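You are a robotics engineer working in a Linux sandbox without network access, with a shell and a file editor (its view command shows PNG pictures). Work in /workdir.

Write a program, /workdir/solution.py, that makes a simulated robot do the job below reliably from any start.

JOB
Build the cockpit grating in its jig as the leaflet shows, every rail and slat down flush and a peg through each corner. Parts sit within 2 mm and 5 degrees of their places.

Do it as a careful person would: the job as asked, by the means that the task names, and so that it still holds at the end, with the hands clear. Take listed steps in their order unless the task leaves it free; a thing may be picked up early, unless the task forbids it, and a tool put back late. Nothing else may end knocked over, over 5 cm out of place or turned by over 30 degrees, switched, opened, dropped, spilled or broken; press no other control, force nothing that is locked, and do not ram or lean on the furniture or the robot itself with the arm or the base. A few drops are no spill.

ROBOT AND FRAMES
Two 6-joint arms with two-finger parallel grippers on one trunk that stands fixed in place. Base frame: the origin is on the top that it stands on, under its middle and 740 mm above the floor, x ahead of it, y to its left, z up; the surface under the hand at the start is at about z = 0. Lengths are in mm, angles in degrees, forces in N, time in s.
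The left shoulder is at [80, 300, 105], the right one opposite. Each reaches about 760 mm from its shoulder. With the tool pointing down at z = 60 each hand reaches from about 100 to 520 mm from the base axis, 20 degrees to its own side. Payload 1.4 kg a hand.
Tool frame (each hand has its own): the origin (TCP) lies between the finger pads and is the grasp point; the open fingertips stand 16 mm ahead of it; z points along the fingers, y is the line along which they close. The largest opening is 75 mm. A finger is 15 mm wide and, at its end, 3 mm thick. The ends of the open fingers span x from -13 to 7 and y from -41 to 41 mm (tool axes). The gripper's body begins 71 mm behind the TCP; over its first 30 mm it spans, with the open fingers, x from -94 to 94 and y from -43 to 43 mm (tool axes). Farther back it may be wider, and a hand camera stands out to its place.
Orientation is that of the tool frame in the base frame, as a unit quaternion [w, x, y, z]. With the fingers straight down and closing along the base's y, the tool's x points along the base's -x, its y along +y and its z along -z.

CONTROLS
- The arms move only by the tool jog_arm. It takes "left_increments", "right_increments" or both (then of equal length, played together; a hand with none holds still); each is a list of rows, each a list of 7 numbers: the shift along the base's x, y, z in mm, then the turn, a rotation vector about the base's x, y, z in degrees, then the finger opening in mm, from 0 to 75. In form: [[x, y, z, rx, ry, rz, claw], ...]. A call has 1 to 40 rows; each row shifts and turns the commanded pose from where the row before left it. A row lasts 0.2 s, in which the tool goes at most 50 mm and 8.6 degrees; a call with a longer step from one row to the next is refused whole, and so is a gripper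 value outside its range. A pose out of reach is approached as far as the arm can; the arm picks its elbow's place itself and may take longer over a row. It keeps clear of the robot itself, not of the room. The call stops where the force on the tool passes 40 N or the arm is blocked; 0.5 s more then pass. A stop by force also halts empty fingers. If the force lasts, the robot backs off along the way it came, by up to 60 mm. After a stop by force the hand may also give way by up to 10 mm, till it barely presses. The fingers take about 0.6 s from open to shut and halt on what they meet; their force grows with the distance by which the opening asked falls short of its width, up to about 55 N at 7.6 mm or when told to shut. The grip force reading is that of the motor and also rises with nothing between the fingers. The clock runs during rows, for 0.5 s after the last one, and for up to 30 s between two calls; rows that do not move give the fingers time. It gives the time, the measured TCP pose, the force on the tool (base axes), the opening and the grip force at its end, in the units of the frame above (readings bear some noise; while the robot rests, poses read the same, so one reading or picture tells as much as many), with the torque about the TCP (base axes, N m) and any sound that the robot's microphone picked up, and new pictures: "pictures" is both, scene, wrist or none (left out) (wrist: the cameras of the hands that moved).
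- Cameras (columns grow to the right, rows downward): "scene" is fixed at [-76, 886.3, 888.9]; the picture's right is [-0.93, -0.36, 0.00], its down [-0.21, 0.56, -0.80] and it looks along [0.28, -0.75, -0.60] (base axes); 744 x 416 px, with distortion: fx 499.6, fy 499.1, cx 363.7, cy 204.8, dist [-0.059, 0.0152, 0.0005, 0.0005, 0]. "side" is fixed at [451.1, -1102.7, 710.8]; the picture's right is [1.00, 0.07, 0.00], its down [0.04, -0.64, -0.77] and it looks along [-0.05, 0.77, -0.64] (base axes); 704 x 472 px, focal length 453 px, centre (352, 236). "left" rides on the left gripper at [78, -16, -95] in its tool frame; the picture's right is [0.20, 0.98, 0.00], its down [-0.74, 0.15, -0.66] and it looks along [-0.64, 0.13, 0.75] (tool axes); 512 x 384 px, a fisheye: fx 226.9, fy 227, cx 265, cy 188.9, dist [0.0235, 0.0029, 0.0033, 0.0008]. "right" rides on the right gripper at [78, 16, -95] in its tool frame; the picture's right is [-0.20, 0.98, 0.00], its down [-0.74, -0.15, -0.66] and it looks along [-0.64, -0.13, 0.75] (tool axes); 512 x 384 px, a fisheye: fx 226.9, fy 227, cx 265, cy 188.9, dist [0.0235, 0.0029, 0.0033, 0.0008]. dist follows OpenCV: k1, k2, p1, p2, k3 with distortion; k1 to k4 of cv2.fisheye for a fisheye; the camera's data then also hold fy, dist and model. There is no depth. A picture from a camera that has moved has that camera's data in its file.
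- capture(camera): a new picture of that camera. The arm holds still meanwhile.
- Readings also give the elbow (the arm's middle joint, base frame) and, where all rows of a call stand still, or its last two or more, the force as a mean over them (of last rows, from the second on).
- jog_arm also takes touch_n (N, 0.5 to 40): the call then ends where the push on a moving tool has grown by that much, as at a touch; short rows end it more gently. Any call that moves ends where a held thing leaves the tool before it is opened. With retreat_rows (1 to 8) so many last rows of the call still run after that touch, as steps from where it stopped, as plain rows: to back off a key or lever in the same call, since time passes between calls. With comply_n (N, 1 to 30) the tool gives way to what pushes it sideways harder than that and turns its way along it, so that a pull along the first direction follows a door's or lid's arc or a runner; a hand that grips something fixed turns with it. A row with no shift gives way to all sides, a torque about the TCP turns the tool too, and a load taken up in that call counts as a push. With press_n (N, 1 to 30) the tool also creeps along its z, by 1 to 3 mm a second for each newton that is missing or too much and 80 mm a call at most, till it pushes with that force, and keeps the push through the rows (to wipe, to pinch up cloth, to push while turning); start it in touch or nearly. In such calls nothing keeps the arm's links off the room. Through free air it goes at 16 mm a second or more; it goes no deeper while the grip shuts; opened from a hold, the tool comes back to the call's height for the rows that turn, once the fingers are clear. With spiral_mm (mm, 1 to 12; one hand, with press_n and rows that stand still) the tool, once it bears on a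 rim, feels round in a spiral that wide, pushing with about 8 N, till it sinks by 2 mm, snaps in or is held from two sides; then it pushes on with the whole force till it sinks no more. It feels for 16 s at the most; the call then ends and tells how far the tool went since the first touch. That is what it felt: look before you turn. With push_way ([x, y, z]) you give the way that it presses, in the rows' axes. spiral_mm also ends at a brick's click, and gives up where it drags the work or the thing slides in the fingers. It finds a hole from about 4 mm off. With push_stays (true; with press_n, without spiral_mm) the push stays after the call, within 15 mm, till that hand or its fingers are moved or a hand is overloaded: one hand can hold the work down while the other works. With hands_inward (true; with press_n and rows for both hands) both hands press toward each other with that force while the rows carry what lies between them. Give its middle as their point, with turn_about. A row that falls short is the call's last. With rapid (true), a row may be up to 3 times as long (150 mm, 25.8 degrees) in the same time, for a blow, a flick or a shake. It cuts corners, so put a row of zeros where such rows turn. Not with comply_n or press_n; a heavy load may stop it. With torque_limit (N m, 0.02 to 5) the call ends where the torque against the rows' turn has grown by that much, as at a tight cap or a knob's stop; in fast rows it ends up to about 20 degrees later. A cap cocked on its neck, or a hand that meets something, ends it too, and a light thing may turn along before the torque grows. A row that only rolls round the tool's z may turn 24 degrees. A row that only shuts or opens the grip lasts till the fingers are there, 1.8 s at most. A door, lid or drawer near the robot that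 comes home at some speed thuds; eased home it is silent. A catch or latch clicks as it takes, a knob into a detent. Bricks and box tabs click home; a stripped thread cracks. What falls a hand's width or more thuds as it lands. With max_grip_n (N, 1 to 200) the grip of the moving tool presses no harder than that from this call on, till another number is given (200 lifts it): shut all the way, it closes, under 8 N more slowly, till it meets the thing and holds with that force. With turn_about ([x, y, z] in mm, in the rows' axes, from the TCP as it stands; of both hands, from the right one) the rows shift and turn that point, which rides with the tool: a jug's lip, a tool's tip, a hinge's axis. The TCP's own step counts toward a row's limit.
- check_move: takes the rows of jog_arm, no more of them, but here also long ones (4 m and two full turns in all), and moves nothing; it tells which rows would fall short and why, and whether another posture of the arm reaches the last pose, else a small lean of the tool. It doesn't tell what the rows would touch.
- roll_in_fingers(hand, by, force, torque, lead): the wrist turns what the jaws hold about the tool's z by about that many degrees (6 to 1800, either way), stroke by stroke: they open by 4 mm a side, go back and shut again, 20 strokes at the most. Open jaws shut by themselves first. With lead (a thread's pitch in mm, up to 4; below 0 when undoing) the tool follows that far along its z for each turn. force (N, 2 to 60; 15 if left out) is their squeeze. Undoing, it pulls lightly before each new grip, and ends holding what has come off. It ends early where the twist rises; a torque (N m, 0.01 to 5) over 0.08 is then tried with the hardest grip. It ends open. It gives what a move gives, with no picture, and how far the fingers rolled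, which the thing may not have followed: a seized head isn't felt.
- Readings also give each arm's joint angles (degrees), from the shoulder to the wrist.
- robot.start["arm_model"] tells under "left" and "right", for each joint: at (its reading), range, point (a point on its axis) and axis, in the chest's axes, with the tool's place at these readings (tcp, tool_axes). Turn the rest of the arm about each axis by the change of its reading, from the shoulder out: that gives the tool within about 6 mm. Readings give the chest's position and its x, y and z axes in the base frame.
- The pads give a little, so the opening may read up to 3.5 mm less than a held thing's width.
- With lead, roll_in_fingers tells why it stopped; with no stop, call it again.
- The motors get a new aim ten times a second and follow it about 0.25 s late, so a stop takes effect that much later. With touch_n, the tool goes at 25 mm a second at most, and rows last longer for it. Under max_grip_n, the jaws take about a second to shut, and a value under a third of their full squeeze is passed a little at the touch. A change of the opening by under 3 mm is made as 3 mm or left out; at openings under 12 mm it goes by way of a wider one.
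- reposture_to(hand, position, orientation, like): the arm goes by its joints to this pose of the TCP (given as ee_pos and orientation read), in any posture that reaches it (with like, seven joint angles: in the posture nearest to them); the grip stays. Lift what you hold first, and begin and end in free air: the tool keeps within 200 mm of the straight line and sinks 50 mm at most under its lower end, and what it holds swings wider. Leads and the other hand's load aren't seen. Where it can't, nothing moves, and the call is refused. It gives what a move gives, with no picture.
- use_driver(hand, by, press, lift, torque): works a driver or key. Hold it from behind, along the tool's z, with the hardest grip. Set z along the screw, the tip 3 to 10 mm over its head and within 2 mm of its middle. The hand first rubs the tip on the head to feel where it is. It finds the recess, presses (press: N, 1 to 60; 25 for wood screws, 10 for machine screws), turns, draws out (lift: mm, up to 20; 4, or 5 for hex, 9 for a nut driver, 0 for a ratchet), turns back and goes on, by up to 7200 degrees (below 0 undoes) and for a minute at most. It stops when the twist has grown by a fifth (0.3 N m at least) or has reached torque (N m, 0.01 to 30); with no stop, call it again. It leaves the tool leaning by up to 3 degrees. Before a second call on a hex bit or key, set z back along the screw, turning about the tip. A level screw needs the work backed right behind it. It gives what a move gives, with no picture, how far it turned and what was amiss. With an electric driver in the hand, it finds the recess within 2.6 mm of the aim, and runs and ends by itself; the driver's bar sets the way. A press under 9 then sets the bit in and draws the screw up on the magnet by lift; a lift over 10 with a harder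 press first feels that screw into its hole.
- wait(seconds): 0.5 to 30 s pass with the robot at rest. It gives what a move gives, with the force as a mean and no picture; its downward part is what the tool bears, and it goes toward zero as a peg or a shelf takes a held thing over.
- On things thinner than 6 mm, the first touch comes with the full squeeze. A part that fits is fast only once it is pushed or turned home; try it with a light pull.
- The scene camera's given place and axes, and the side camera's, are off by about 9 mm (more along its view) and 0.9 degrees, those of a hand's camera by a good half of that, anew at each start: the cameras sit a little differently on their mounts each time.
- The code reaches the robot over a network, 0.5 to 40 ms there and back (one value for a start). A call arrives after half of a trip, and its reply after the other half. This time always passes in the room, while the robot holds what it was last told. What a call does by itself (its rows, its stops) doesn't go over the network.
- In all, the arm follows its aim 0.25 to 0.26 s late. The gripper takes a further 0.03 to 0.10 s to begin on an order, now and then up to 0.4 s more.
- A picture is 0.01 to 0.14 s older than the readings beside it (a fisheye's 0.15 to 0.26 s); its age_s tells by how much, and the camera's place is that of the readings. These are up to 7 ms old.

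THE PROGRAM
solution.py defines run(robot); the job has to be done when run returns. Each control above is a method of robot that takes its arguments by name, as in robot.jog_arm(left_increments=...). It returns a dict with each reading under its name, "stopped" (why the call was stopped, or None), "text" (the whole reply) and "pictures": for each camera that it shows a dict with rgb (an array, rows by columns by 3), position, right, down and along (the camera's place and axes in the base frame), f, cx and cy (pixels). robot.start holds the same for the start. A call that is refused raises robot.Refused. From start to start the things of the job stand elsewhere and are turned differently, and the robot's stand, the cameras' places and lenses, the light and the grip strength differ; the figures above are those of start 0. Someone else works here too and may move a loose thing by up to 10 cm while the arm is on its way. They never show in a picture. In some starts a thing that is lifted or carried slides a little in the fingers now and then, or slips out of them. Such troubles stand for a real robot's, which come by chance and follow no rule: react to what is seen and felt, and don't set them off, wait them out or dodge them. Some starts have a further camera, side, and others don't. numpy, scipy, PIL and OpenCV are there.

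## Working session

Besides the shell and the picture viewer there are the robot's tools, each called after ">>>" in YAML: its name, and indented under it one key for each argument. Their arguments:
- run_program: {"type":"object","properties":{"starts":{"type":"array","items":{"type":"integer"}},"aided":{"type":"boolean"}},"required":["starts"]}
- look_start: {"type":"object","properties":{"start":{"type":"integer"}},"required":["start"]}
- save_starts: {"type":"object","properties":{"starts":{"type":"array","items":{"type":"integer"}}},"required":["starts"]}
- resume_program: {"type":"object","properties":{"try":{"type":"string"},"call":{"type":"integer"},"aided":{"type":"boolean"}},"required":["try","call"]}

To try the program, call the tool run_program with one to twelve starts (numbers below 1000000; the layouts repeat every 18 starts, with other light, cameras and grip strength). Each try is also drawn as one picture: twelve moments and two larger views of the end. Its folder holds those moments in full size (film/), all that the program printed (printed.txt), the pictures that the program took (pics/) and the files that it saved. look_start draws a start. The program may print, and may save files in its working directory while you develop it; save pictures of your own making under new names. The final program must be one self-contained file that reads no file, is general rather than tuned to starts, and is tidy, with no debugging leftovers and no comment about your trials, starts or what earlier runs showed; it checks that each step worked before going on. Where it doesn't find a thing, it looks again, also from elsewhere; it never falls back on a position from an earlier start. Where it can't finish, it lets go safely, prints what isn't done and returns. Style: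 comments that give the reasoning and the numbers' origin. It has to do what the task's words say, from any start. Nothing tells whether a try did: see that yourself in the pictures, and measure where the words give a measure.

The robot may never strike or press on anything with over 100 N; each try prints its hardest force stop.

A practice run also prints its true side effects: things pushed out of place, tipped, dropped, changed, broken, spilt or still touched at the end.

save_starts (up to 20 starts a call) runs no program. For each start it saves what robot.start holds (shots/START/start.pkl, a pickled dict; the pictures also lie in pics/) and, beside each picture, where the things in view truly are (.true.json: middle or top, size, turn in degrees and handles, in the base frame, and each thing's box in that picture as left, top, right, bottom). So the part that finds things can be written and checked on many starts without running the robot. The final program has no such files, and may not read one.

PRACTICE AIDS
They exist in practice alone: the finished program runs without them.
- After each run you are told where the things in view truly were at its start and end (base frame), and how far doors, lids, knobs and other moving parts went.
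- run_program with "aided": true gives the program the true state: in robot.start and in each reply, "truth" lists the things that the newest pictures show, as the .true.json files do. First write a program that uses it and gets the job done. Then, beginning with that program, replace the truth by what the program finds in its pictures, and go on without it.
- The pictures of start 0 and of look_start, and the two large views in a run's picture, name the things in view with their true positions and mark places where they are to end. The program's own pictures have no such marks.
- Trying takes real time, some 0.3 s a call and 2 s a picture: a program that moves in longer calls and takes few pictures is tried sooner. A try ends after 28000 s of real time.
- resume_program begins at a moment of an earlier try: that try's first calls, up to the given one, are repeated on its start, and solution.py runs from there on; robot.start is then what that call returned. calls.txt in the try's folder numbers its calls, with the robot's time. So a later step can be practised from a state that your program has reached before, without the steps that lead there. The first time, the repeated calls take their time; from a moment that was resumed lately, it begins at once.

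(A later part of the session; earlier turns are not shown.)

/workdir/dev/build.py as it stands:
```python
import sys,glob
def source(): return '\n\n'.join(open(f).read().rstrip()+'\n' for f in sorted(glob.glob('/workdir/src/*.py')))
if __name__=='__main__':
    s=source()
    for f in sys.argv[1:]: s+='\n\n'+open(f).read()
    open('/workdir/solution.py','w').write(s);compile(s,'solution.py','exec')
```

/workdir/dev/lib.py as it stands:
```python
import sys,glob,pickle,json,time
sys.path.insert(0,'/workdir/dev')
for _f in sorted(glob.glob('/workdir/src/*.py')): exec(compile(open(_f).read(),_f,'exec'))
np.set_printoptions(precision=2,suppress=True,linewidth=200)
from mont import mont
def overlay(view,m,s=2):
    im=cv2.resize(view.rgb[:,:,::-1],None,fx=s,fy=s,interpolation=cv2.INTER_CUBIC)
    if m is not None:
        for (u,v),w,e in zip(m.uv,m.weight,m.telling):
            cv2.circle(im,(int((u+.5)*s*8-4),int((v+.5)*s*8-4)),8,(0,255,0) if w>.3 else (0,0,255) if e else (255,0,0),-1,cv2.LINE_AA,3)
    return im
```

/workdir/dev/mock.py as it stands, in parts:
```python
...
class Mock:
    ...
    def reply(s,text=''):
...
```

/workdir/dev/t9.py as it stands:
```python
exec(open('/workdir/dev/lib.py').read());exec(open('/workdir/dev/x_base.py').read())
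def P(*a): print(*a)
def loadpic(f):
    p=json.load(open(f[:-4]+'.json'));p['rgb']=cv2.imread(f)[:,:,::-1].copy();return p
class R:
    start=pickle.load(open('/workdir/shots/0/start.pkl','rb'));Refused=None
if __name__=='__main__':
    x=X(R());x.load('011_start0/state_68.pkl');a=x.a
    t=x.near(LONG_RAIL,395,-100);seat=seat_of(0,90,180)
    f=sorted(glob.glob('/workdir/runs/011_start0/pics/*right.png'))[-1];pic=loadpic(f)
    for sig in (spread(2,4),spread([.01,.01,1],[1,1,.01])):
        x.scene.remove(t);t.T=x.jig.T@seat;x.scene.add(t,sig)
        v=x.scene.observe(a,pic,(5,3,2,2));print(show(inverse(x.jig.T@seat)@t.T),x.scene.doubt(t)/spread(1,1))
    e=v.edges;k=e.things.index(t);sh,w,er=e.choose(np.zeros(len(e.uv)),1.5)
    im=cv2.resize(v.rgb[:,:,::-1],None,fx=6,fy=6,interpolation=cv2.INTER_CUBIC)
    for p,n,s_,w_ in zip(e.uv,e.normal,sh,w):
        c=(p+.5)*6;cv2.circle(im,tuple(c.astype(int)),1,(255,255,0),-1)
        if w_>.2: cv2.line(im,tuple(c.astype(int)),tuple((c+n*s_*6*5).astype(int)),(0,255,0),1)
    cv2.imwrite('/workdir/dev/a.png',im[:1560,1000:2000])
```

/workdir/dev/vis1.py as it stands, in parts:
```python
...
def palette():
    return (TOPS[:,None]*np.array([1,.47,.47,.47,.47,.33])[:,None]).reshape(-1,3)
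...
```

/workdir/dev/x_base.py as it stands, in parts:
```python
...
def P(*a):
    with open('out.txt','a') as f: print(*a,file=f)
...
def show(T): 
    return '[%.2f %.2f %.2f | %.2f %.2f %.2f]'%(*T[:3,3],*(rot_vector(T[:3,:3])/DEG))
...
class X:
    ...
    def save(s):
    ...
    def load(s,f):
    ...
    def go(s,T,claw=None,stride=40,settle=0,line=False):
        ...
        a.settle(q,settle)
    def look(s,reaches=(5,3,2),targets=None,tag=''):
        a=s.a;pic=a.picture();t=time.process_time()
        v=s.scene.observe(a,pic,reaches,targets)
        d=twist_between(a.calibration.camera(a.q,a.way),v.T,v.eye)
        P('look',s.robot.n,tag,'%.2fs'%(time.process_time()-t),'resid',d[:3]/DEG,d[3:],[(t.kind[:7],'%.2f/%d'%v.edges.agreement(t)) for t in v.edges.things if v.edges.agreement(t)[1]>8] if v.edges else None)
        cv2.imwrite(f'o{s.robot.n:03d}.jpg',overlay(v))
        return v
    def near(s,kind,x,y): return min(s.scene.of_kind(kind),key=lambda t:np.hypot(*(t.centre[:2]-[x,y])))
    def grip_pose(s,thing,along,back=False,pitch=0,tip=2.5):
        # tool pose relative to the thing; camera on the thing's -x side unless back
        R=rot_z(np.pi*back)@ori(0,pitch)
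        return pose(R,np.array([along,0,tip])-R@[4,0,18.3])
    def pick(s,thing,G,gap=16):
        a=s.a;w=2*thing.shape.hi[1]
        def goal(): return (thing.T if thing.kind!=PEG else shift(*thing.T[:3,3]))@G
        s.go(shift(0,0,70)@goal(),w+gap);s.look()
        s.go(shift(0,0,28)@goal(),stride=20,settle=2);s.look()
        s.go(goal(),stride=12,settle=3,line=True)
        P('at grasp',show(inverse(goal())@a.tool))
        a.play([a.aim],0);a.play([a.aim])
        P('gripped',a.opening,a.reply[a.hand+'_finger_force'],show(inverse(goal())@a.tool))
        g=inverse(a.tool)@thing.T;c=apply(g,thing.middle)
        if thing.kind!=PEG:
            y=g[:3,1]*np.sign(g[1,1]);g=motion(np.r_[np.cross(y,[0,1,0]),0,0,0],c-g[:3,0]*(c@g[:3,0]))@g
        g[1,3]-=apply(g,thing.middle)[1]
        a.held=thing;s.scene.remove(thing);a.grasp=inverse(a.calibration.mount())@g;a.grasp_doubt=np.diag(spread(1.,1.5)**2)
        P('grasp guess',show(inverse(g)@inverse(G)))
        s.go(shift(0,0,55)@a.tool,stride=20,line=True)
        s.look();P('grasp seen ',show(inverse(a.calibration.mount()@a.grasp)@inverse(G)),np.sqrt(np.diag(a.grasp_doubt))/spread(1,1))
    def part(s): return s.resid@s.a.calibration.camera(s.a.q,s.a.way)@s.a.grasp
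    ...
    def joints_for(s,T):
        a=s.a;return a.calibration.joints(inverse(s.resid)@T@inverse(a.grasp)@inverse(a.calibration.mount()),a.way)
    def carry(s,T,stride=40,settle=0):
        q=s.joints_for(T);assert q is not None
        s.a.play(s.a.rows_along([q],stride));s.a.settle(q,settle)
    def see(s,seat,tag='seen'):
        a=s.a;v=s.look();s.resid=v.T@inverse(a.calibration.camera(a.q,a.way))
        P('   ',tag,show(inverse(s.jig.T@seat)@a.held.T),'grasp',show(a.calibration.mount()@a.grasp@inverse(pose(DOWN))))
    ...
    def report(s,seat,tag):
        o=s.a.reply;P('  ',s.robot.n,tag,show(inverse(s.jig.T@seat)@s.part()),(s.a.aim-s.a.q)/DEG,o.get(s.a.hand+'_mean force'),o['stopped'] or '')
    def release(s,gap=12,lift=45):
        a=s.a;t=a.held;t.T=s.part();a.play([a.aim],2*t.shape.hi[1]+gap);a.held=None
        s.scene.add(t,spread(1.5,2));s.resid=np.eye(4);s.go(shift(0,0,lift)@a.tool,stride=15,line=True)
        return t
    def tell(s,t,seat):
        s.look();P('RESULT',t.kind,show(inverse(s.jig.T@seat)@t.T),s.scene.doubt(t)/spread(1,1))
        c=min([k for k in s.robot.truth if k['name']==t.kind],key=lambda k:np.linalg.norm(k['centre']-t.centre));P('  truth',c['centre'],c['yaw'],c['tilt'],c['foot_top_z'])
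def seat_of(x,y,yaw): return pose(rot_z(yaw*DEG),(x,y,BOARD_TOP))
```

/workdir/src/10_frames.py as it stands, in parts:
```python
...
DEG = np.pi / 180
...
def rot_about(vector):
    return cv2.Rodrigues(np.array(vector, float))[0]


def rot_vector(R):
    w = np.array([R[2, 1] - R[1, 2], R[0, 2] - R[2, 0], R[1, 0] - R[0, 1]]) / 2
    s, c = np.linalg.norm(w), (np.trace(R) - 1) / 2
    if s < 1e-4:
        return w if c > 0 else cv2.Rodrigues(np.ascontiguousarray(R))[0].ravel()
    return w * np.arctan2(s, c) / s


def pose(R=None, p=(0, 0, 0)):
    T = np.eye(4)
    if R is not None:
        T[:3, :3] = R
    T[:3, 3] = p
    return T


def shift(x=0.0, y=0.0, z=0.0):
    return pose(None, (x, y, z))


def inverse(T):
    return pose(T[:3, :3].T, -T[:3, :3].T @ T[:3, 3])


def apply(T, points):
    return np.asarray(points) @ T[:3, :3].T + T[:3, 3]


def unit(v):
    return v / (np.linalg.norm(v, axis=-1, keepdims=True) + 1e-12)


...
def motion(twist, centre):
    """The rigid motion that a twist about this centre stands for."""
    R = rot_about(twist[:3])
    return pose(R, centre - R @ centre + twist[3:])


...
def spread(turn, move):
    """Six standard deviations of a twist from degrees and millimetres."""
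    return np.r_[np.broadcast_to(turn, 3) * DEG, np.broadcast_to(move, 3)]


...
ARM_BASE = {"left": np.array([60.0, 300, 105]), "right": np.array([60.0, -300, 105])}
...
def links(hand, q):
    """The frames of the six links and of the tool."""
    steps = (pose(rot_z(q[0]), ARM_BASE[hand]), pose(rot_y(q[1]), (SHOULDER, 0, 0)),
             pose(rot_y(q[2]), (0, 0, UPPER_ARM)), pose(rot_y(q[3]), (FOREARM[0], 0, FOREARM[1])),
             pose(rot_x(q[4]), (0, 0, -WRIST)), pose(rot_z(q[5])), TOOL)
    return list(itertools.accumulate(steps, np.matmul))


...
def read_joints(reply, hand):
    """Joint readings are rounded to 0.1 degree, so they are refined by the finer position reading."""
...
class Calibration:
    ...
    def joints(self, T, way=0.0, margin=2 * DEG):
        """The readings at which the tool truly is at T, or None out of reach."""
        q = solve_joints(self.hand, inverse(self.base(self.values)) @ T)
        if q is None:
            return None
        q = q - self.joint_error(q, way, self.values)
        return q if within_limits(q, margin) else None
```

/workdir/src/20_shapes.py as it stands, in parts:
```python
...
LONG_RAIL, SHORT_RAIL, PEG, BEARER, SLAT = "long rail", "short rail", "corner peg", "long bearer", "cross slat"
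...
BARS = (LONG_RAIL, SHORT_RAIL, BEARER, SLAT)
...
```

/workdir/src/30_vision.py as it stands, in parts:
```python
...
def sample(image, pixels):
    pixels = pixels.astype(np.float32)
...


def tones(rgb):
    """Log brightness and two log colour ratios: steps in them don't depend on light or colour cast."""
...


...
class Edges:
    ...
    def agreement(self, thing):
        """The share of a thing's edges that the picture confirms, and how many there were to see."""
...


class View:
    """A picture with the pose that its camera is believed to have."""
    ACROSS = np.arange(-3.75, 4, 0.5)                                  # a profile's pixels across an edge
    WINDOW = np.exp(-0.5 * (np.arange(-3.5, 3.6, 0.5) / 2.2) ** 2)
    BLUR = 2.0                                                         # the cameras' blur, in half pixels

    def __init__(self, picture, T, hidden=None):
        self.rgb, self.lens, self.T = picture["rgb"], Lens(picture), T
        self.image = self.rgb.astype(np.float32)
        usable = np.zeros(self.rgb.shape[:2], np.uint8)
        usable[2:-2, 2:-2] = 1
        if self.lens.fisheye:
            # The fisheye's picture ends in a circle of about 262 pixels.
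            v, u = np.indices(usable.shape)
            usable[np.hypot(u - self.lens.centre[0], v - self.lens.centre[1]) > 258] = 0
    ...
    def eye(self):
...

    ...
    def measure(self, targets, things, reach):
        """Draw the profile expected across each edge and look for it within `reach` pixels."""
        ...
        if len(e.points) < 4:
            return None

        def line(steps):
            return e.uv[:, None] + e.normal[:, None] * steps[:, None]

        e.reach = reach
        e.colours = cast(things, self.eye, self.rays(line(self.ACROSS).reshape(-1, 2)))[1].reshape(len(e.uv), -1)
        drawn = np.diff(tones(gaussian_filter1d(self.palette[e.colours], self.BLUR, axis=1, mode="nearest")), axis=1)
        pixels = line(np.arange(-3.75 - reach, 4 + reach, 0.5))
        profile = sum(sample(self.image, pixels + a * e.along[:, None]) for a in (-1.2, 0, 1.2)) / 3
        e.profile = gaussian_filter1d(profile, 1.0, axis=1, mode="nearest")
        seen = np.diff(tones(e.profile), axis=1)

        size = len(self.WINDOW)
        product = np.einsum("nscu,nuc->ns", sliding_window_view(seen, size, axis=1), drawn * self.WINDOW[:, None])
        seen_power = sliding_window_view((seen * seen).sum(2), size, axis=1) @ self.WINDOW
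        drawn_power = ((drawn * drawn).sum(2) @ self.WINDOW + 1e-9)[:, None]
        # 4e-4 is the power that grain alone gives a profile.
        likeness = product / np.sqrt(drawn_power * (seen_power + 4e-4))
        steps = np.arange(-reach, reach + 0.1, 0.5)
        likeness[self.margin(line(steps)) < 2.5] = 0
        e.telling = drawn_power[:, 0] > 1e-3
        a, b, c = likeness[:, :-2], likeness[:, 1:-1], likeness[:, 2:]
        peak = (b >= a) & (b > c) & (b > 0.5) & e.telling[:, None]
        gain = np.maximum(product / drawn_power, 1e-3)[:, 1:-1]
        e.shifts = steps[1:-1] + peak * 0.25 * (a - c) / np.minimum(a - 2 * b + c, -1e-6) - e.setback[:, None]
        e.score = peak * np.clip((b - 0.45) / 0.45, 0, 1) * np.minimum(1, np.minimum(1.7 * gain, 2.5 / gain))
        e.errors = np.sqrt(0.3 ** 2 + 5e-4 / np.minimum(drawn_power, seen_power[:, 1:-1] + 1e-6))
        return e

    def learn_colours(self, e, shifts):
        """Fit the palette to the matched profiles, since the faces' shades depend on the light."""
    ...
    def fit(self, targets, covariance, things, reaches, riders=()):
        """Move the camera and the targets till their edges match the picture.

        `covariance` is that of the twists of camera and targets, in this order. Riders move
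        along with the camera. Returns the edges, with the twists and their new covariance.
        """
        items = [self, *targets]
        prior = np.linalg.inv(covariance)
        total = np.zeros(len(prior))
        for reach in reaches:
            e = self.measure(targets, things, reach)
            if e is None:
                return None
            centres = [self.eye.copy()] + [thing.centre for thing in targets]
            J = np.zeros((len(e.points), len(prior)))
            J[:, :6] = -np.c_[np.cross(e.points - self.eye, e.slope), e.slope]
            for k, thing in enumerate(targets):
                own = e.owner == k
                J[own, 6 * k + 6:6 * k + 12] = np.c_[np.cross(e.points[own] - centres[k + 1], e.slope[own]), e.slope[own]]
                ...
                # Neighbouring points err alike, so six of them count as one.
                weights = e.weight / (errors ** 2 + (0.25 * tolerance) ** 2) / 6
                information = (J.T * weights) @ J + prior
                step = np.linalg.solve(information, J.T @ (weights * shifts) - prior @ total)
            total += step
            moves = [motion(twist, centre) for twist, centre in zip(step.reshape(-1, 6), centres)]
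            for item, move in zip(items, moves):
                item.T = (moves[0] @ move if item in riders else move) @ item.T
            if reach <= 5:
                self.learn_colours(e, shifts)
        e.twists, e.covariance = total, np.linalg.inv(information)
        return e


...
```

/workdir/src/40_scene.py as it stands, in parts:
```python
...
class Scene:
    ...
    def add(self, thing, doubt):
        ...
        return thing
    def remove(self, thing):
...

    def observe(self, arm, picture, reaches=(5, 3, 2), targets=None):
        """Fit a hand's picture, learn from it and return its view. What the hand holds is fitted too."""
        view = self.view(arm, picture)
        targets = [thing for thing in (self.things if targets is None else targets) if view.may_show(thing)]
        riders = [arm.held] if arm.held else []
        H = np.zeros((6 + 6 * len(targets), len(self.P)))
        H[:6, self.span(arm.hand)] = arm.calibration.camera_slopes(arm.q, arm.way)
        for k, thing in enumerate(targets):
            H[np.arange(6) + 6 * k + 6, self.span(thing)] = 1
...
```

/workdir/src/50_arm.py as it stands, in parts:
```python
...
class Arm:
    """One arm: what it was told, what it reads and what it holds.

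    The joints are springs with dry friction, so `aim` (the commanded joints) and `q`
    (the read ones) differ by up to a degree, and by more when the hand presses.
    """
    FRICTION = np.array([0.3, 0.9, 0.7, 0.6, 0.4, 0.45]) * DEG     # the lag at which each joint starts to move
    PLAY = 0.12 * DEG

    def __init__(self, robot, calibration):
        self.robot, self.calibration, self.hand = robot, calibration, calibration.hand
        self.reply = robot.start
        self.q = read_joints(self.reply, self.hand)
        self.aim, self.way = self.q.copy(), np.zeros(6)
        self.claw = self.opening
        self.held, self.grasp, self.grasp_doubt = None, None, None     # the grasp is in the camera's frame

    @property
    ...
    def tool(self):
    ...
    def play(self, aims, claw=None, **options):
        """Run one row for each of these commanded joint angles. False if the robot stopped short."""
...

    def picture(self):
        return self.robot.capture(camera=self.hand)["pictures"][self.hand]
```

View /workdir/dev/a.png

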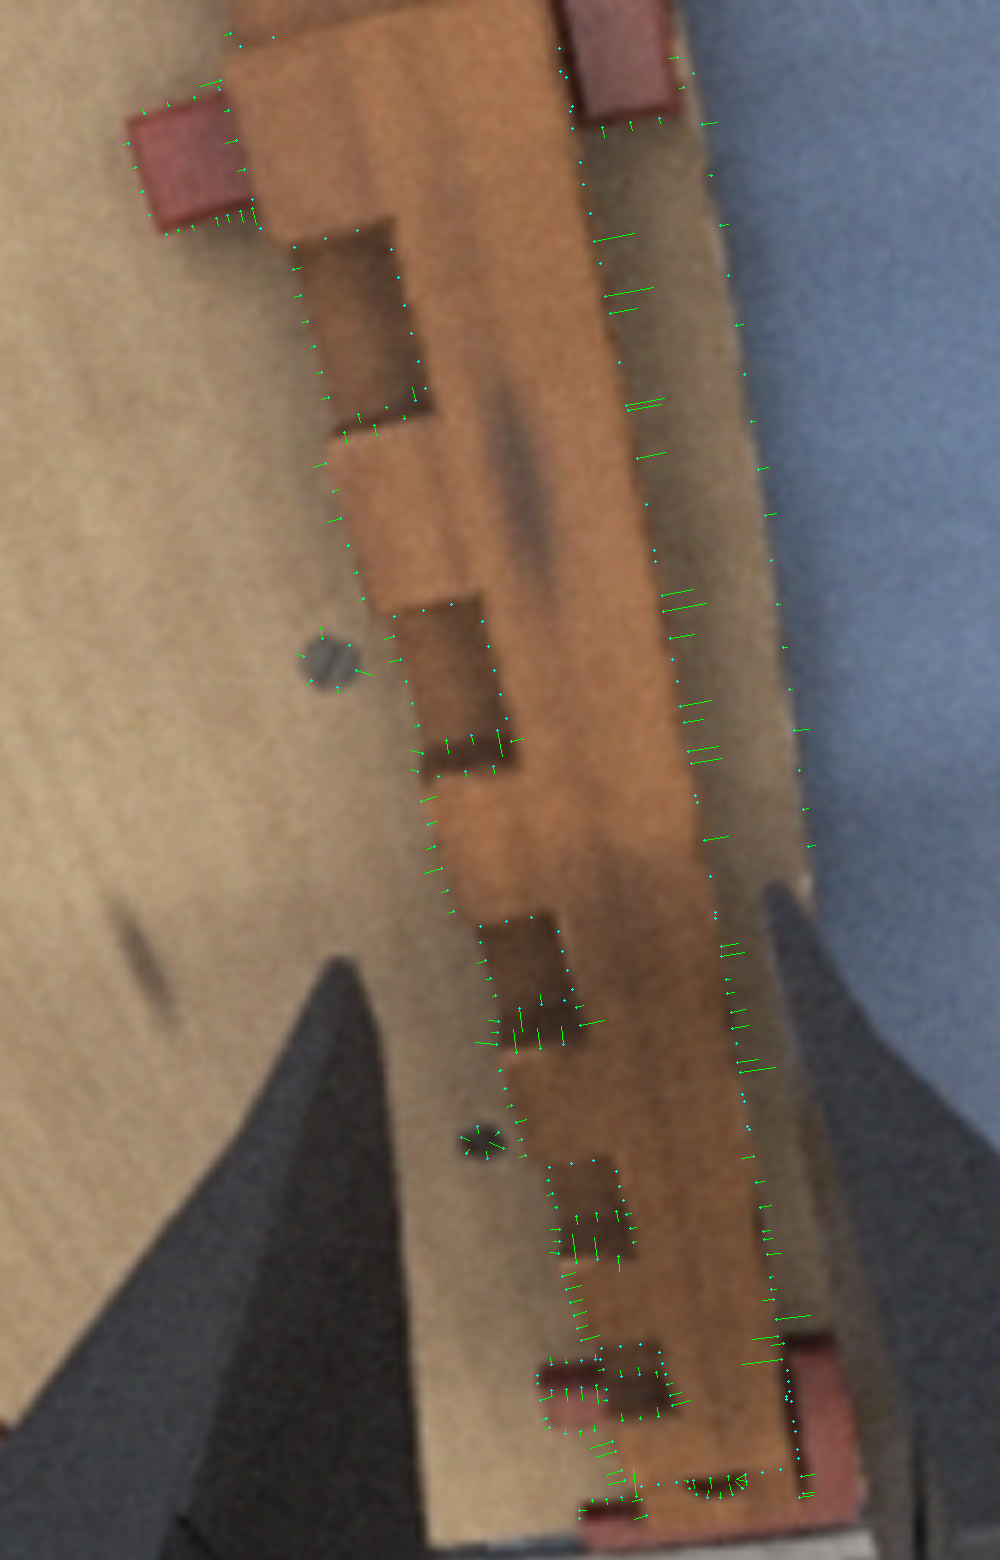

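```bash
cd /workdir && python3 - <<'EOF'
s=open('src/30_vision.py').read()
old=s[s.index('        drawn = np.diff(tones(gaussian_filter1d(self.palette'):s.index('        size = len(self.WINDOW)')]
new='''        pixels = line(np.arange(-3.75 - reach, 4 + reach, 0.5))
        profile = sum(sample(self.image, pixels + a * e.along[:, None]) for a in (-1.2, 0, 1.2)) / 3
        e.profile = gaussian_filter1d(profile, 1.0, axis=1, mode="nearest")
        seen = np.diff(tones(e.profile), axis=1)
        paint = self.palette[e.colours]
        if reach <= self.CLOSE:
            # Soft shadows bias a match, so once the edge is found each side takes the colour it shows.
            half, skip = len(self.ACROSS) // 2, int(2 * reach)
            for side in (1, -1):
                colours = e.colours[:, ::side][:, :half]
                run = np.cumprod(colours == colours[:, :1], axis=1) > 0
                shown = e.profile[:, ::side][:, skip + 1:skip + 3].mean(1, keepdims=True)
                np.copyto(paint[:, ::side][:, :half], shown, where=(run & run[:, 5:6])[..., None])
        drawn = np.diff(tones(gaussian_filter1d(paint, self.BLUR, axis=1, mode="nearest")), axis=1)

'''
s=s.replace(old,new)
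s=s.replace("    BLUR = 2.0                                                         # the cameras' blur, in half pixels\n","    BLUR = 2.0                                                         # the cameras' blur, in half pixels\n    CLOSE = 1.5                                                        # the reach of the last, finest pass\n")
s=s.replace("        for reach in reaches:\n            e = self.measure(targets, things, reach)","        for reach in (*reaches, self.CLOSE):\n            e = self.measure(targets, things, reach)")
s=s.replace('''            if reach <= 5:
                self.learn_colours(e, shifts)
        e.twists, e.covariance = total, np.linalg.inv(information)
        return e''','''            if reach > self.CLOSE:
                edges = e
                if reach <= 5:
                    self.learn_colours(e, shifts)
        edges.twists, edges.covariance, edges.fine = total, np.linalg.inv(information), e
        return edges''')
open('src/30_vision.py','w').write(s)
s=open('src/40_scene.py').read()
s=s.replace("reaches=(5, 3, 2)","reaches=(5, 2.5)")
open('src/40_scene.py','w').write(s)
s=open('dev/x_base.py').read()
s=s.replace("reaches=(5,3,2)","reaches=(5,2.5)")
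open('dev/x_base.py','w').write(s)
EOF
sed -i 's/e=v.edges;k/e=v.edges.fine;k/; s/(5,3,2,2)/(5,2.5)/' dev/t9.py; python3 dev/t9.py
cat > dev/t10.py <<'EOF'
# free fit of things that lie flat: z and tilt errors show the bias of the edge finder
__name__='x';exec(open('/workdir/dev/t9.py').read())
import copy
L=[o for o in pickle.load(open('/workdir/runs/004_start0/log.pkl','rb')) if o.get('hand')=='right' and o['pictures']]
x=X(R());x.load('010_start0/state_15.pkl');a=x.a
for close in (1.5,):
  errs=[]
  for o in L:
    a.reply=o;a.q=read_joints(o,'right');a.way=np.zeros(6);pic=o['pictures']['right']
    v=x.scene.observe(a,pic,(8,4,2.5))
    for t in x.scene.things:
        if t.kind in BARS and np.linalg.norm(t.centre-v.eye)<220 and v.edges and v.edges.agreement(t)[1]>80:
            T0,V0=t.T,v.T
            e=v.fit([t],np.diag(np.r_[spread(.001,.001),spread(2,4)]**2),x.scene.things,(2.5,))
            d=inverse(T0)@t.T;c=apply(d,t.middle)-t.middle;sd=np.sqrt(np.diag(e.covariance))[6:]/spread(1,1)
            errs.append([*c,*(rot_vector(d[:3,:3])/DEG),*sd]);t.T,v.T=T0,V0
  errs=np.array(errs);print(len(errs),'mean',errs.mean(0),'\nrms',np.sqrt((errs**2).mean(0)))
EOF
python3 dev/t10.py; sed -i 's/if reach <= self.CLOSE:$/if reach <= self.CLOSE and ADAPT:/' src/30_vision.py; sed -i "s/^import copy/ADAPT=False/" dev/t10.py;  python3 dev/t10.py; sed -i 's/ and ADAPT:/:/' src/30_vision.py
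```

```text
[0.48 0.22 -0.22 | 1.02 0.04 -0.16] [0.5  0.22 0.08 0.32 0.22 0.46]
[0.48 0.01 -0.01 | 0.00 -0.00 -0.15] [0.01 0.01 0.07 0.24 0.21 0.01]
19 mean [-0.04  0.05  0.24 -0.36  0.08 -0.02  0.54  0.51  0.28  0.24  0.26  0.48] 
rms [0.21 0.19 0.42 1.53 0.2  0.19 0.59 0.57 0.38 0.3  0.33 0.54]
18 mean [-0.    0.08  0.17 -0.43  0.04  0.03  0.54  0.51  0.24  0.26  0.26  0.51] 
rms [0.27 0.29 0.49 1.41 0.31 0.17 0.6  0.58 0.32 0.33 0.28 0.58]
```

```bash
cd /workdir && cat >> dev/x_base.py <<'EOF'
def D(dx=0,dy=0,dz=0,rx=0,ry=0,rz=0): return pose(rot_about(np.array([rx,ry,rz])*DEG),(dx,dy,dz))
def probe(x,seat,hover,offs,low=-6):
    a=x.a
    for off in offs:
        S=x.jig.T@seat@off
        x.carry(S@shift(0,0,hover+6),stride=10);x.carry(S@shift(0,0,hover),stride=5,settle=4)
        h=inverse(x.jig.T@seat)@x.part();lag=a.aim-x.joints_for(S@shift(0,0,hover))
        a.play([x.joints_for(S@shift(0,0,z))+lag for z in np.linspace(hover,low,9)]+[x.joints_for(S@shift(0,0,low))+lag]*2)
        P('probe',show(h),'->',show(inverse(x.jig.T@seat)@x.part()),a.reply[a.hand+'_mean force'])
EOF
cat > dev/x3.py <<'EOF'
def run(robot):
    x=X(robot);x.load('011_start0/state_55.pkl');a=x.a
    seat=seat_of(0,90,180);x.see(seat)
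    probe(x,seat,10,[D(0,0),D(0,1),D(0,2),D(0,3),D(0,5),D(0,-1),D(0,-2),D(0,-3),D(1,0),D(2,0),D(4,0),D(-1,0),D(-2,0),D(-4,0),D(0,0)])
    S=x.jig.T@seat
    a.play([x.joints_for(S@D(3*np.cos(k*.8),4*np.sin(k*.8),-10,0,0,np.sin(k*.5))) for k in range(24)]+[x.joints_for(S@D(0,0,-10))]*2);x.report(seat,'wiggled');x.see(seat)
    for d in (D(15,0,-3),D(-15,0,-3),D(0,15,-3),D(0,-15,-3),D(0,0,-3,0,0,4),D(0,0,-3,0,0,-4)):
        q=x.joints_for(S@d);a.play([(a.aim+q)/2,q,q,q]);x.report(seat,show(d));x.see(seat)
EOF
python3 dev/build.py dev/x_base.py dev/x3.py && python3 dev/mock.py 0 aided 2>&1 | tail -3
```

```text
mock done: calls 116 pics 10 sim s 146 real 4
```

>>> resume_program:
  try: "011_start0"
  call: 55
  aided: true

```text
start 0: the program ran to its end; ended at 215 s after 119 calls; force stops 0; side effects: grating side is still touched; picture: runs/012_start0/film.png
truly, at the start (base frame, mm): long rail middle [365.0, -28.0, 10.0], turned -177.0 degrees; long rail middle [399.0, 43.0, 10.0], turned -4.0 degrees; short rail middle [165.0, -489.0, 10.0], turned -41.0 degrees; short rail middle [312.0, -486.0, 10.0], turned -94.0 degrees; corner peg middle [218.0, -277.0, 17.0], turned -162.0 degrees; corner peg middle [394.0, -623.0, 17.0], turned 140.0 degrees; corner peg middle [243.0, -615.0, 17.0], turned 78.0 degrees; corner peg middle [552.0, -656.0, 17.0], turned -15.0 degrees; long bearer middle [495.0, 136.0, 10.0], turned 7.0 degrees; long bearer middle [483.0, 202.0, 10.0], turned 3.0 degrees; long bearer middle [319.0, 312.0, 10.0], turned -177.0 degrees; cross slat middle [753.0, -488.0, 10.0], turned 78.0 degrees; cross slat middle [440.0, -700.0, 10.0], turned 20.0 degrees; cross slat middle [450.0, -422.0, 10.0], turned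 -81.0 degrees; cross slat middle [529.0, -407.0, 10.0], turned 91.0 degrees; cross slat middle [386.0, -466.0, 10.0], turned 81.0 degrees
truly, at the end (base frame, mm): long rail middle [395.0, -100.0, 22.0], turned 180.0 degrees; long rail middle [399.0, 43.0, 10.0], turned -4.0 degrees; short rail middle [165.0, -489.0, 10.0], turned -41.0 degrees; short rail middle [312.0, -486.0, 10.0], turned -94.0 degrees; corner peg middle [218.0, -277.0, 17.0], turned -162.0 degrees; corner peg middle [394.0, -623.0, 17.0], turned 140.0 degrees; corner peg middle [243.0, -615.0, 17.0], turned 78.0 degrees; corner peg middle [552.0, -656.0, 17.0], turned -15.0 degrees; long bearer middle [495.0, 136.0, 10.0], turned 7.0 degrees; long bearer middle [483.0, 202.0, 10.0], turned 3.0 degrees; long bearer middle [319.0, 312.0, 10.0], turned -177.0 degrees; cross slat middle [753.0, -488.0, 10.0], turned 78.0 degrees; cross slat middle [440.0, -700.0, 10.0], turned 20.0 degrees; cross slat middle [450.0, -422.0, 10.0], turned -81.0 degrees; cross slat middle [529.0, -407.0, 10.0], turned 91.0 degrees; cross slat middle [386.0, -466.0, 10.0], turned 81.0 degrees
```

```bash
cd /workdir && grep -v ^look $(ls -d runs/* | tail -1)/out.txt | cut -c1-190
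```

```text
    seen [1.23 0.17 9.62 | 0.05 -0.20 -0.12] grasp [-18.47 0.19 19.92 | -0.72 0.49 -179.88]
probe [1.18 0.92 9.23 | 0.19 -0.22 0.03] -> [-0.77 -0.07 3.03 | -0.07 0.25 0.02] [-0.19, -0.26, 3.31]
probe [0.55 1.18 10.09 | 0.07 -0.40 0.21] -> [-1.93 0.13 3.56 | -0.29 0.38 0.26] [1.44, 1.54, 2.64]
probe [0.01 2.25 10.02 | 0.15 -0.05 0.07] -> [-2.07 0.78 3.79 | -0.34 0.60 0.05] [1.14, 0.82, 1.73]
probe [0.72 3.23 8.26 | -0.01 -0.29 -0.13] -> [-1.32 1.13 3.02 | -0.92 0.49 -0.11] [3.25, 2.42, 4.56]
probe [0.03 5.47 10.09 | 0.16 -0.04 0.08] -> [-1.65 4.51 6.47 | -0.28 0.74 -0.02] [3.65, 2.21, 8.2]
probe [1.65 -0.28 8.33 | 0.31 -0.44 -0.19] -> [-0.14 -1.23 0.44 | 0.03 0.16 -0.04] [1.07, 0.4, 5.04]
probe [1.22 -0.67 8.39 | 0.27 -0.42 0.03] -> [-0.53 -1.37 2.72 | -0.02 0.28 0.24] [1.67, 0.91, 2.2]
probe [-0.39 -1.79 10.93 | -0.03 -0.06 -0.25] -> [-0.94 -3.62 6.30 | -0.55 0.19 -0.21] [2.37, -0.09, 4.28]
probe [0.40 1.65 9.53 | 0.50 -0.05 -0.00] -> [0.14 0.95 1.64 | -0.00 0.52 0.04] [3.33, 2.5, 1.8]
probe [2.03 0.86 9.70 | 0.06 -0.21 -0.07] -> [0.96 -0.06 2.95 | -0.33 0.27 -0.08] [3.72, 1.02, 2.63]
probe [5.67 0.80 11.24 | 0.32 -0.14 0.20] -> [1.25 -1.52 5.20 | -0.28 1.06 0.19] [0.38, 0.34, 1.0]
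probe [-0.76 1.34 9.04 | 0.07 -0.19 0.05] -> [-1.28 0.99 3.78 | -0.04 -0.05 0.04] [-1.22, 0.76, 4.79]
probe [-2.09 0.67 11.00 | -0.05 -0.04 0.02] -> [-4.81 -0.45 4.41 | -0.36 0.75 0.09] [0.93, 1.28, 1.6]
probe [-4.19 0.82 10.37 | 0.03 0.01 0.01] -> [-6.89 -0.29 3.03 | -0.15 0.55 -0.04] [1.4, 0.6, 5.29]
probe [0.11 -0.88 10.93 | -0.05 0.02 0.21] -> [-0.59 -0.53 2.76 | 0.01 0.54 0.22] [1.39, 0.52, 1.9]
   161 wiggled [-0.03 -0.61 -0.60 | -0.53 0.81 0.08] [ 0.25  1.51  0.06 -0.41 -0.09 -0.08] None 
    seen [-0.17 -0.51 0.72 | -0.43 0.85 0.13] grasp [-18.42 0.17 19.88 | -0.82 0.56 -179.86]
   163 [15.00 0.00 -3.00 | 0.00 0.00 0.00] [2.99 -1.31 1.95 | -1.35 2.41 0.29] [ 0.7   0.65  0.35  1.95  0.03 -0.97] [5.62, 1.89, 3.75] 
    seen [0.75 -0.07 1.48 | -1.45 2.66 0.06] grasp [-18.54 0.22 20.04 | -0.85 0.47 -179.92]
   165 [-15.00 0.00 -3.00 | 0.00 0.00 0.00] [-2.91 2.41 2.31 | 0.16 -0.91 0.10] [-0.43  1.99 -1.97 -0.87 -0.31  0.28] [-6.66, -0.94, 1.12] 
    seen [0.04 0.08 2.75 | 0.11 -1.31 0.41] grasp [-18.47 0.24 19.97 | -0.90 0.44 -179.92]
   167 [0.00 15.00 -3.00 | 0.00 0.00 0.00] [-0.68 2.10 1.47 | -2.98 0.22 0.05] [-0.61  0.38  0.43  0.9  -2.51  0.43] [3.86, 4.84, 3.85] 
    seen [-0.09 0.09 1.21 | -3.21 0.19 0.21] grasp [-18.55 0.25 20.22 | -0.92 0.50 -179.96]
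   169 [0.00 -15.00 -3.00 | 0.00 0.00 0.00] [2.17 -5.88 0.59 | 0.76 0.17 0.65] [ 0.76  1.38 -1.3  -0.27  0.71 -1.23] [-3.23, -4.05, 0.56] 
    seen [-0.01 -0.81 0.38 | 1.25 0.20 0.20] grasp [-18.65 0.20 20.42 | -0.95 0.59 -179.93]
   171 [0.00 0.00 -3.00 | 0.00 0.00 4.00] [-0.36 0.58 0.68 | -0.03 0.17 0.76] [ 0.24  0.54  0.07 -0.35  0.17  3.04] [2.81, 2.29, 3.08] 
    seen [0.02 -0.17 0.35 | -0.01 0.15 0.50] grasp [-18.71 0.16 20.51 | -0.95 0.63 -179.91]
   173 [0.00 0.00 -3.00 | 0.00 0.00 -4.00] [-0.63 1.28 0.01 | 0.06 0.21 -0.64] [-0.03  0.18  0.46 -0.41  0.1  -3.34] [2.59, 1.25, 3.35] 
    seen [-0.03 -0.19 0.35 | 0.04 0.22 -0.07] grasp [-18.71 0.13 20.51 | -0.98 0.69 -179.89]
```

```bash
cd /workdir; stat -c '%y %n' solution.py runs/012_start0/out.txt runs/012_start0/o056.jpg runs/012_start0/o174.jpg; cat >> dev/x_base.py <<'EOF'
def track(x,seat,offs,rows=3,lag=0):
    """play a polyline of offsets from the seat; rows per segment"""
    a=x.a;S=x.jig.T@seat;qs=[a.aim]+[x.joints_for(S@o)+lag for o in offs];aims=[]
    for q0,q1 in zip(qs,qs[1:]): aims+=list(np.linspace(q0,q1,rows+1)[1:])
    a.play(aims+[aims[-1]]*2)
def hover(x,seat,off):
    S=x.jig.T@seat
    x.carry(S@shift(0,0,8)@off,stride=10);x.carry(S@off,stride=5,settle=3)
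    x.see(seat,'hover');return x.resid
EOF
cat > dev/x3.py <<'EOF'
def run(robot):
    x=X(robot);x.load('011_start0/state_55.pkl');a=x.a
    seat=seat_of(0,90,180);x.see(seat)
    r0=x.resid
    for dx,dy in [(0,0),(0,1),(0,2),(0,-1),(1.5,0),(3,0),(-1.5,0)]:
        x.resid=r0;hover(x,seat,D(dx,dy,10));x.resid=r0
        track(x,seat,[D(dx,dy,-14)],8);x.report(seat,'down');x.see(seat,'pressed')
    for sx,sy in [(1,1),(-1,1),(1,-1),(-1,-1)]:
        P('corner',sx,sy)
        x.resid=r0;hover(x,seat,D(3*sx,3*sy,14,7*sy));x.resid=r0
        track(x,seat,[D(3*sx,3*sy,-7,7*sy)],8);x.see(seat,'down');x.resid=r0
        track(x,seat,[D(-12*sx,-12*sy,-7,7*sy)],6);x.see(seat,'slid');x.resid=r0
        track(x,seat,[D(-10*sx,-10*sy,-9,0),D(0,0,-14)],5);x.report(seat,'end');x.see(seat,'end')
EOF
python3 dev/build.py dev/x_base.py dev/x3.py && python3 dev/mock.py 0 aided 2>&1 | tail -3
```

```text
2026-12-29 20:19:33.328784801 +0000 solution.py
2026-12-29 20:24:19.869446219 +0000 runs/012_start0/out.txt
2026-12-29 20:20:34.237435432 +0000 runs/012_start0/o056.jpg
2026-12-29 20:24:19.869446219 +0000 runs/012_start0/o174.jpg
mock done: calls 105 pics 33 sim s 110 real 14
```

>>> resume_program:
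  try: "011_start0"
  call: 55
  aided: true

```text
start 0: the program ran to its end; ended at 180 s after 104 calls; force stops 0; side effects: grating side is still touched; picture: runs/013_start0/film.png
truly, at the start (base frame, mm): long rail middle [365.0, -28.0, 10.0], turned -177.0 degrees; long rail middle [399.0, 43.0, 10.0], turned -4.0 degrees; short rail middle [165.0, -489.0, 10.0], turned -41.0 degrees; short rail middle [312.0, -486.0, 10.0], turned -94.0 degrees; corner peg middle [218.0, -277.0, 17.0], turned -162.0 degrees; corner peg middle [394.0, -623.0, 17.0], turned 140.0 degrees; corner peg middle [243.0, -615.0, 17.0], turned 78.0 degrees; corner peg middle [552.0, -656.0, 17.0], turned -15.0 degrees; long bearer middle [495.0, 136.0, 10.0], turned 7.0 degrees; long bearer middle [483.0, 202.0, 10.0], turned 3.0 degrees; long bearer middle [319.0, 312.0, 10.0], turned -177.0 degrees; cross slat middle [753.0, -488.0, 10.0], turned 78.0 degrees; cross slat middle [440.0, -700.0, 10.0], turned 20.0 degrees; cross slat middle [450.0, -422.0, 10.0], turned -81.0 degrees; cross slat middle [529.0, -407.0, 10.0], turned 91.0 degrees; cross slat middle [386.0, -466.0, 10.0], turned 81.0 degrees
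truly, at the end (base frame, mm): long rail middle [394.0, -101.0, 23.0], turned -180.0 degrees; long rail middle [399.0, 43.0, 10.0], turned -4.0 degrees; short rail middle [165.0, -489.0, 10.0], turned -41.0 degrees; short rail middle [312.0, -486.0, 10.0], turned -94.0 degrees; corner peg middle [218.0, -277.0, 17.0], turned -162.0 degrees; corner peg middle [394.0, -623.0, 17.0], turned 140.0 degrees; corner peg middle [243.0, -615.0, 17.0], turned 78.0 degrees; corner peg middle [552.0, -656.0, 17.0], turned -15.0 degrees; long bearer middle [495.0, 136.0, 10.0], turned 7.0 degrees; long bearer middle [483.0, 202.0, 10.0], turned 3.0 degrees; long bearer middle [319.0, 312.0, 10.0], turned -177.0 degrees; cross slat middle [753.0, -488.0, 10.0], turned 78.0 degrees; cross slat middle [440.0, -700.0, 10.0], turned 20.0 degrees; cross slat middle [450.0, -422.0, 10.0], turned -81.0 degrees; cross slat middle [529.0, -407.0, 10.0], turned 91.0 degrees; cross slat middle [386.0, -466.0, 10.0], turned 81.0 degrees
```

```bash
cd /workdir; grep -v ^look $(ls -d runs/* | tail -1)/out.txt | sed 's/grasp.*//' | cut -c1-150
```

```text
    seen [1.22 0.19 9.63 | 0.06 -0.18 -0.12] 
    hover [1.01 0.92 8.91 | 0.32 -0.13 -0.00] 
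   63 down [-0.85 -0.68 2.01 | -0.19 0.50 -0.01] [-0.03  1.17  1.92 -2.55  0.08  0.08] [3.62, 1.84, 10.34] 
    pressed [-0.66 -0.33 2.99 | -0.08 0.44 -0.00] 
    hover [0.29 0.35 9.31 | 0.13 -0.05 0.10] 
   71 down [0.39 -0.03 -0.71 | -0.40 0.31 0.05] [-0.12  1.22  1.28 -1.95 -0.2   0.02] [1.91, 1.03, 8.31] 
    pressed [0.54 -0.19 0.57 | -0.37 0.31 0.10] 
    hover [1.40 2.57 8.97 | 0.34 -0.32 0.03] 
   79 down [-1.07 0.78 1.74 | -0.35 0.45 -0.11] [-0.18  1.16  1.92 -2.43 -0.09  0.17] [3.43, 2.46, 9.66] 
    pressed [-0.63 0.15 2.90 | -0.35 0.45 0.02] 
    hover [0.09 -1.22 10.92 | 0.12 0.11 0.13] 
   86 down [-0.36 -1.15 2.12 | 0.27 0.19 0.29] [ 0.02  0.85  2.42 -3.19  0.33 -0.18] [1.62, 0.66, 7.96] 
    pressed [-0.35 -0.62 2.52 | 0.39 0.15 0.22] 
    hover [1.49 0.32 9.25 | 0.26 0.12 0.10] 
   94 down [1.20 -0.45 -0.00 | -0.29 0.51 0.13] [-0.03  1.22  1.28 -1.9  -0.   -0.13] [1.26, 0.56, 7.71] 
    pressed [0.99 0.28 0.53 | -0.15 0.48 0.06] 
    hover [2.01 0.77 9.18 | 0.20 -0.14 -0.15] 
   102 down [0.20 -0.93 -0.63 | -0.44 0.76 -0.03] [ 0.09  1.12  1.55 -1.62  0.   -0.08] [3.24, 2.01, 9.01] 
    pressed [-0.19 -0.28 0.53 | -0.36 0.85 -0.07] 
    hover [-1.00 0.14 9.28 | 0.13 -0.09 -0.02] 
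   110 down [-1.23 0.36 1.79 | -0.10 0.17 -0.01] [-0.06  1.26  1.79 -2.71  0.   -0.02] [0.84, 0.86, 9.51] 
    pressed [-0.90 0.19 2.73 | -0.02 0.14 0.04] 
corner 1 1
    hover [4.00 3.73 12.34 | 7.36 -0.13 -0.07] 
    down [1.82 2.77 6.38 | 7.08 0.33 -0.07] 
    slid [0.30 0.37 1.48 | 9.13 -2.28 -0.02] 
   122 end [0.81 -1.51 -1.10 | 0.02 0.06 0.29] [ 0.02  0.91  1.83 -2.51  0.04 -0.08] [4.35, 1.72, 7.83] 
    end [-0.08 -0.04 0.02 | 0.07 0.14 0.14] 
corner -1 1
    hover [-2.68 3.38 12.35 | 7.12 -0.11 0.02] 
    down [-6.37 0.84 4.82 | 6.80 0.97 -0.01] 
    slid [0.87 -0.09 3.31 | 8.43 2.08 0.25] 
   134 end [0.15 0.03 -0.86 | 0.41 0.98 -0.10] [-0.42  1.49  0.86 -1.57  0.86  0.48] [-1.72, 0.2, 5.39] 
    end [0.50 -0.57 0.11 | 0.54 1.07 0.07] 
corner 1 -1
    hover [2.29 -2.86 13.26 | -6.72 0.02 0.03] 
    down [0.54 -1.21 2.50 | -7.02 0.87 -0.11] 
    slid [0.15 -0.46 2.13 | -8.83 -1.28 0.33] 
   146 end [0.44 -0.48 -0.86 | -1.06 -0.27 0.08] [ 0.46  1.11  1.37 -2.1  -1.06 -0.47] [3.89, 0.73, 8.2] 
    end [0.07 0.07 0.08 | -1.14 -0.26 -0.01] 
corner -1 -1
    hover [-2.17 -2.59 11.98 | -6.85 -0.25 0.06] 
    down [-4.38 -2.03 5.28 | -6.87 0.63 0.50] 
    slid [-3.19 -0.89 6.30 | -9.39 3.33 0.29] 
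   158 end [0.94 0.92 -1.01 | -1.02 0.70 0.00] [ 0.14  2.17 -0.22 -0.63 -0.57 -0.27] [-4.24, -1.91, 5.13] 
    end [1.03 0.19 0.24 | -1.07 0.77 0.09] 
```

```bash
cd /workdir
python3 - <<'EOF'
s=open('/workdir/src/50_arm.py').read()
s=s.replace("    PLAY = 0.12 * DEG\n","    PLAY = 0.12 * DEG\n    STIFFNESS = np.array([80, 80, 80, 10, 10, 10]) * 1e3           # N mm a radian, measured by pressing on the jig\n")
s=s.replace("    def picture(self):",'''    def strain(self, q, point, force):
        """What to add to an aim so that the hand, staying at q, pushes with this force at this point."""
        frames = links(self.hand, q)
        point = apply(frames[-1] @ inverse(self.calibration.tool(q)), point)
        return np.array([T[:3, axis] @ np.cross(point - T[:3, 3], force)
                         for T, axis in zip(frames, (2, 1, 1, 1, 0, 2))]) / self.STIFFNESS

    def picture(self):''')
open('/workdir/src/50_arm.py','w').write(s)
EOF
cat >> dev/x_base.py <<'EOF'
def keys(x,seat,frames,lag,tail=2):
    a=x.a;S=x.jig.T@seat;aims=[];q0=a.aim
    for off,F,n in frames:
        q=x.joints_for(S@off);q1=q+lag+a.strain(q,(S@off)[:3,3],S[:3,:3]@F)
        aims+=list(np.linspace(q0,q1,n+1)[1:]);q0=q1
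    a.play(aims+[q0]*tail)
FIT={LONG_RAIL:(6.4,6.4,3,3,7,1),SHORT_RAIL:(10,6.4,3,4,0,1.5),BEARER:(20,10,3,5,8,1.5),SLAT:(20,10,3,5,8,4)}
def insert(x,seat,sx,sy,verbose=True,err=np.eye(4),N=4,F=6):
    a=x.a;t=a.held;z1,z2,bx,by,roll,pitch=FIT[t.kind];bx*=sx;by*=sy;roll*=sy;pitch*=-sx
    rise=t.shape.hi[0]*np.sin(abs(pitch)*DEG)+t.shape.hi[1]*np.sin(abs(roll)*DEG)
    top=D(bx,by,z1+rise+3,roll,pitch);S=x.jig.T@seat
    x.resid=np.eye(4);x.carry(S@shift(0,0,12)@top,stride=25);x.see(seat,'above');x.carry(S@err@top,stride=6,settle=3)
    lag=a.aim-x.joints_for(S@err@top);r=x.resid
    if verbose: x.see(seat,'hover')
    stages=[[(D(bx,by,z1,roll,pitch),(0,0,-N),5)],
            [(D(0,by,z1-2,roll,pitch),(-F*sx,0,-N),4),(D(0,by,z2+1,roll,0),(-F*sx*.6,0,-N),4)],
            [(D(0,0,z2,roll,0),(0,-F*sy,-N),4),(D(0,0,z2-3,0,0),(0,-F*sy,-N),4),(D(0,0,0),(0,-F*sy*.4,-N-2),3)],
            [(D(),(4*np.cos(k*np.pi/2),4*np.sin(k*np.pi/2),-9),2) for k in range(5)]+[(D(),(0,0,-8),1)]]
    if not verbose: stages=[sum(stages,[])]
    for k,st in enumerate(stages):
        x.resid=r;keys(x,err@seat if False else seat@err,st,lag);x.report(seat,k);x.see(seat,f'stage{k}')
    x.resid=r;keys(x,seat,[(D(),(0,0,-1),2)],lag,0)
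    return (inverse(S)@t.T)[2,3]<1.5
def lift(x,h=45): x.go(shift(0,0,h)@x.a.tool,stride=12,line=True)
EOF
cat > dev/x4.py <<'EOF'
def run(robot):
    x=X(robot);x.load('011_start0/state_68.pkl');a=x.a
    t=x.near(LONG_RAIL,395,-100);x.scene.remove(t);t.T=x.jig.T@seat_of(0,90,180);x.scene.add(t,spread([.02,.02,.15],[.4,.4,.05]))
    lift(x,30)
    for kind,xy,seat,along,back,pitch,sx,sy in [(LONG_RAIL,(399,43),seat_of(0,-90,0),-21,False,10,1,1),(SHORT_RAIL,(312,-486),seat_of(-132,0,-90),21,False,0,1,-1),(SHORT_RAIL,(165,-489),seat_of(132,0,90),21,True,0,1,-1)]:
        t=x.near(kind,*xy);P('=====',kind)
        x.pick(t,x.grip_pose(t,along,back,pitch,tip=4))
        lift(x,20);x.carry(x.jig.T@seat@shift(0,0,60));x.save()
        for k in range(3):
            if insert(x,seat,sx,sy): break
            lift(x,25);sx=-sx
        x.release();x.tell(t,seat);lift(x,30);x.save()
EOF
python3 dev/build.py dev/x_base.py dev/x4.py && python3 dev/mock.py 0 aided 2>&1 | tail -8
```

```text
    ~~~~~~^^^^^^^^^^^^^^^^^^^^^^^^^^^^^^^^^^^^^^^^^
  File "solution.py", line 1002, in pick
    s.go(shift(0,0,70)@goal(),w+gap);s.look()
    ~~~~^^^^^^^^^^^^^^^^^^^^^^^^^^^^
  File "solution.py", line 980, in go
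    assert q is not None,show(T)
           ^^^^^^^^^^^^^
AssertionError: [178.42 -499.26 92.28 | 168.32 -63.76 0.01]
```

```bash
cd /workdir && sed -i 's/seat_of(132,0,90),21,True/seat_of(132,0,90),21,False/' dev/x4.py && python3 dev/build.py dev/x_base.py dev/x4.py && python3 dev/mock.py 0 aided 2>&1 | tail -8
```

```text
    ~~~~~~~~^^^
  File "solution.py", line 1093, in run
    lift(x,20);x.carry(x.jig.T@seat@shift(0,0,60));x.save()
               ~~~~~~~^^^^^^^^^^^^^^^^^^^^^^^^^^^^
  File "solution.py", line 1021, in carry
    q=s.joints_for(T);assert q is not None
                             ^^^^^^^^^^^^^
AssertionError
```

```bash
cd /workdir && sed -i 's/x.carry(x.jig.T@seat@shift(0,0,60))/x.carry(x.jig.T@seat@shift(0,0,45)@D(rx=-12*(seat[0,3]>100)))/' dev/x4.py && python3 - <<'EOF'
s=open('/workdir/dev/x_base.py').read()
s=s.replace("def lift(x,h=45): x.go(shift(0,0,h)@x.a.tool,stride=12,line=True)","""def raised(a,T,h):
    u=unit(np.cross(T[:3,3]-ARM_BASE[a.hand],[0,0,1]))
    for k in range(0,40,2):
        N=shift(0,0,h)@motion(np.r_[u*k*DEG,0,0,0],T[:3,3])@T
        if a.calibration.joints(N,a.way,3*DEG) is not None: return N
def lift(x,h=45): x.go(raised(x.a,x.a.tool,h),stride=12)""")
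s=s.replace("s.go(shift(0,0,lift)@a.tool,stride=15,line=True)","s.go(raised(a,a.tool,20),stride=15);s.go(raised(a,a.tool,lift-20),stride=15)")
s=s.replace("s.go(shift(0,0,70)@goal(),w+gap)","s.go(raised(a,goal(),70),w+gap)").replace("s.go(shift(0,0,55)@a.tool,stride=20,line=True)","s.go(raised(a,a.tool,25),stride=15);s.go(raised(a,a.tool,30),stride=20)")
open('/workdir/dev/x_base.py','w').write(s)
EOF
python3 dev/build.py dev/x_base.py dev/x4.py && python3 dev/mock.py 0 aided 2>&1 | tail -8
```

```text
       ~~~~~~^^^^^^^^^^^^^^
  File "solution.py", line 1071, in insert
    x.resid=np.eye(4);x.carry(S@shift(0,0,12)@top,stride=25);x.see(seat,'above');x.carry(S@err@top,stride=6,settle=3)
                      ~~~~~~~^^^^^^^^^^^^^^^^^^^^^^^^^^^^^^^
  File "solution.py", line 1021, in carry
    q=s.joints_for(T);assert q is not None
                             ^^^^^^^^^^^^^
AssertionError
```

```bash
cd /workdir && sed -i 's/seat_of(132,0,90),21,False,0/seat_of(132,0,90),-21,False,20/' dev/x4.py && python3 dev/build.py dev/x_base.py dev/x4.py && python3 dev/mock.py 0 aided 2>&1 | tail -8
```

```text
mock done: calls 216 pics 68 sim s 232 real 26
```

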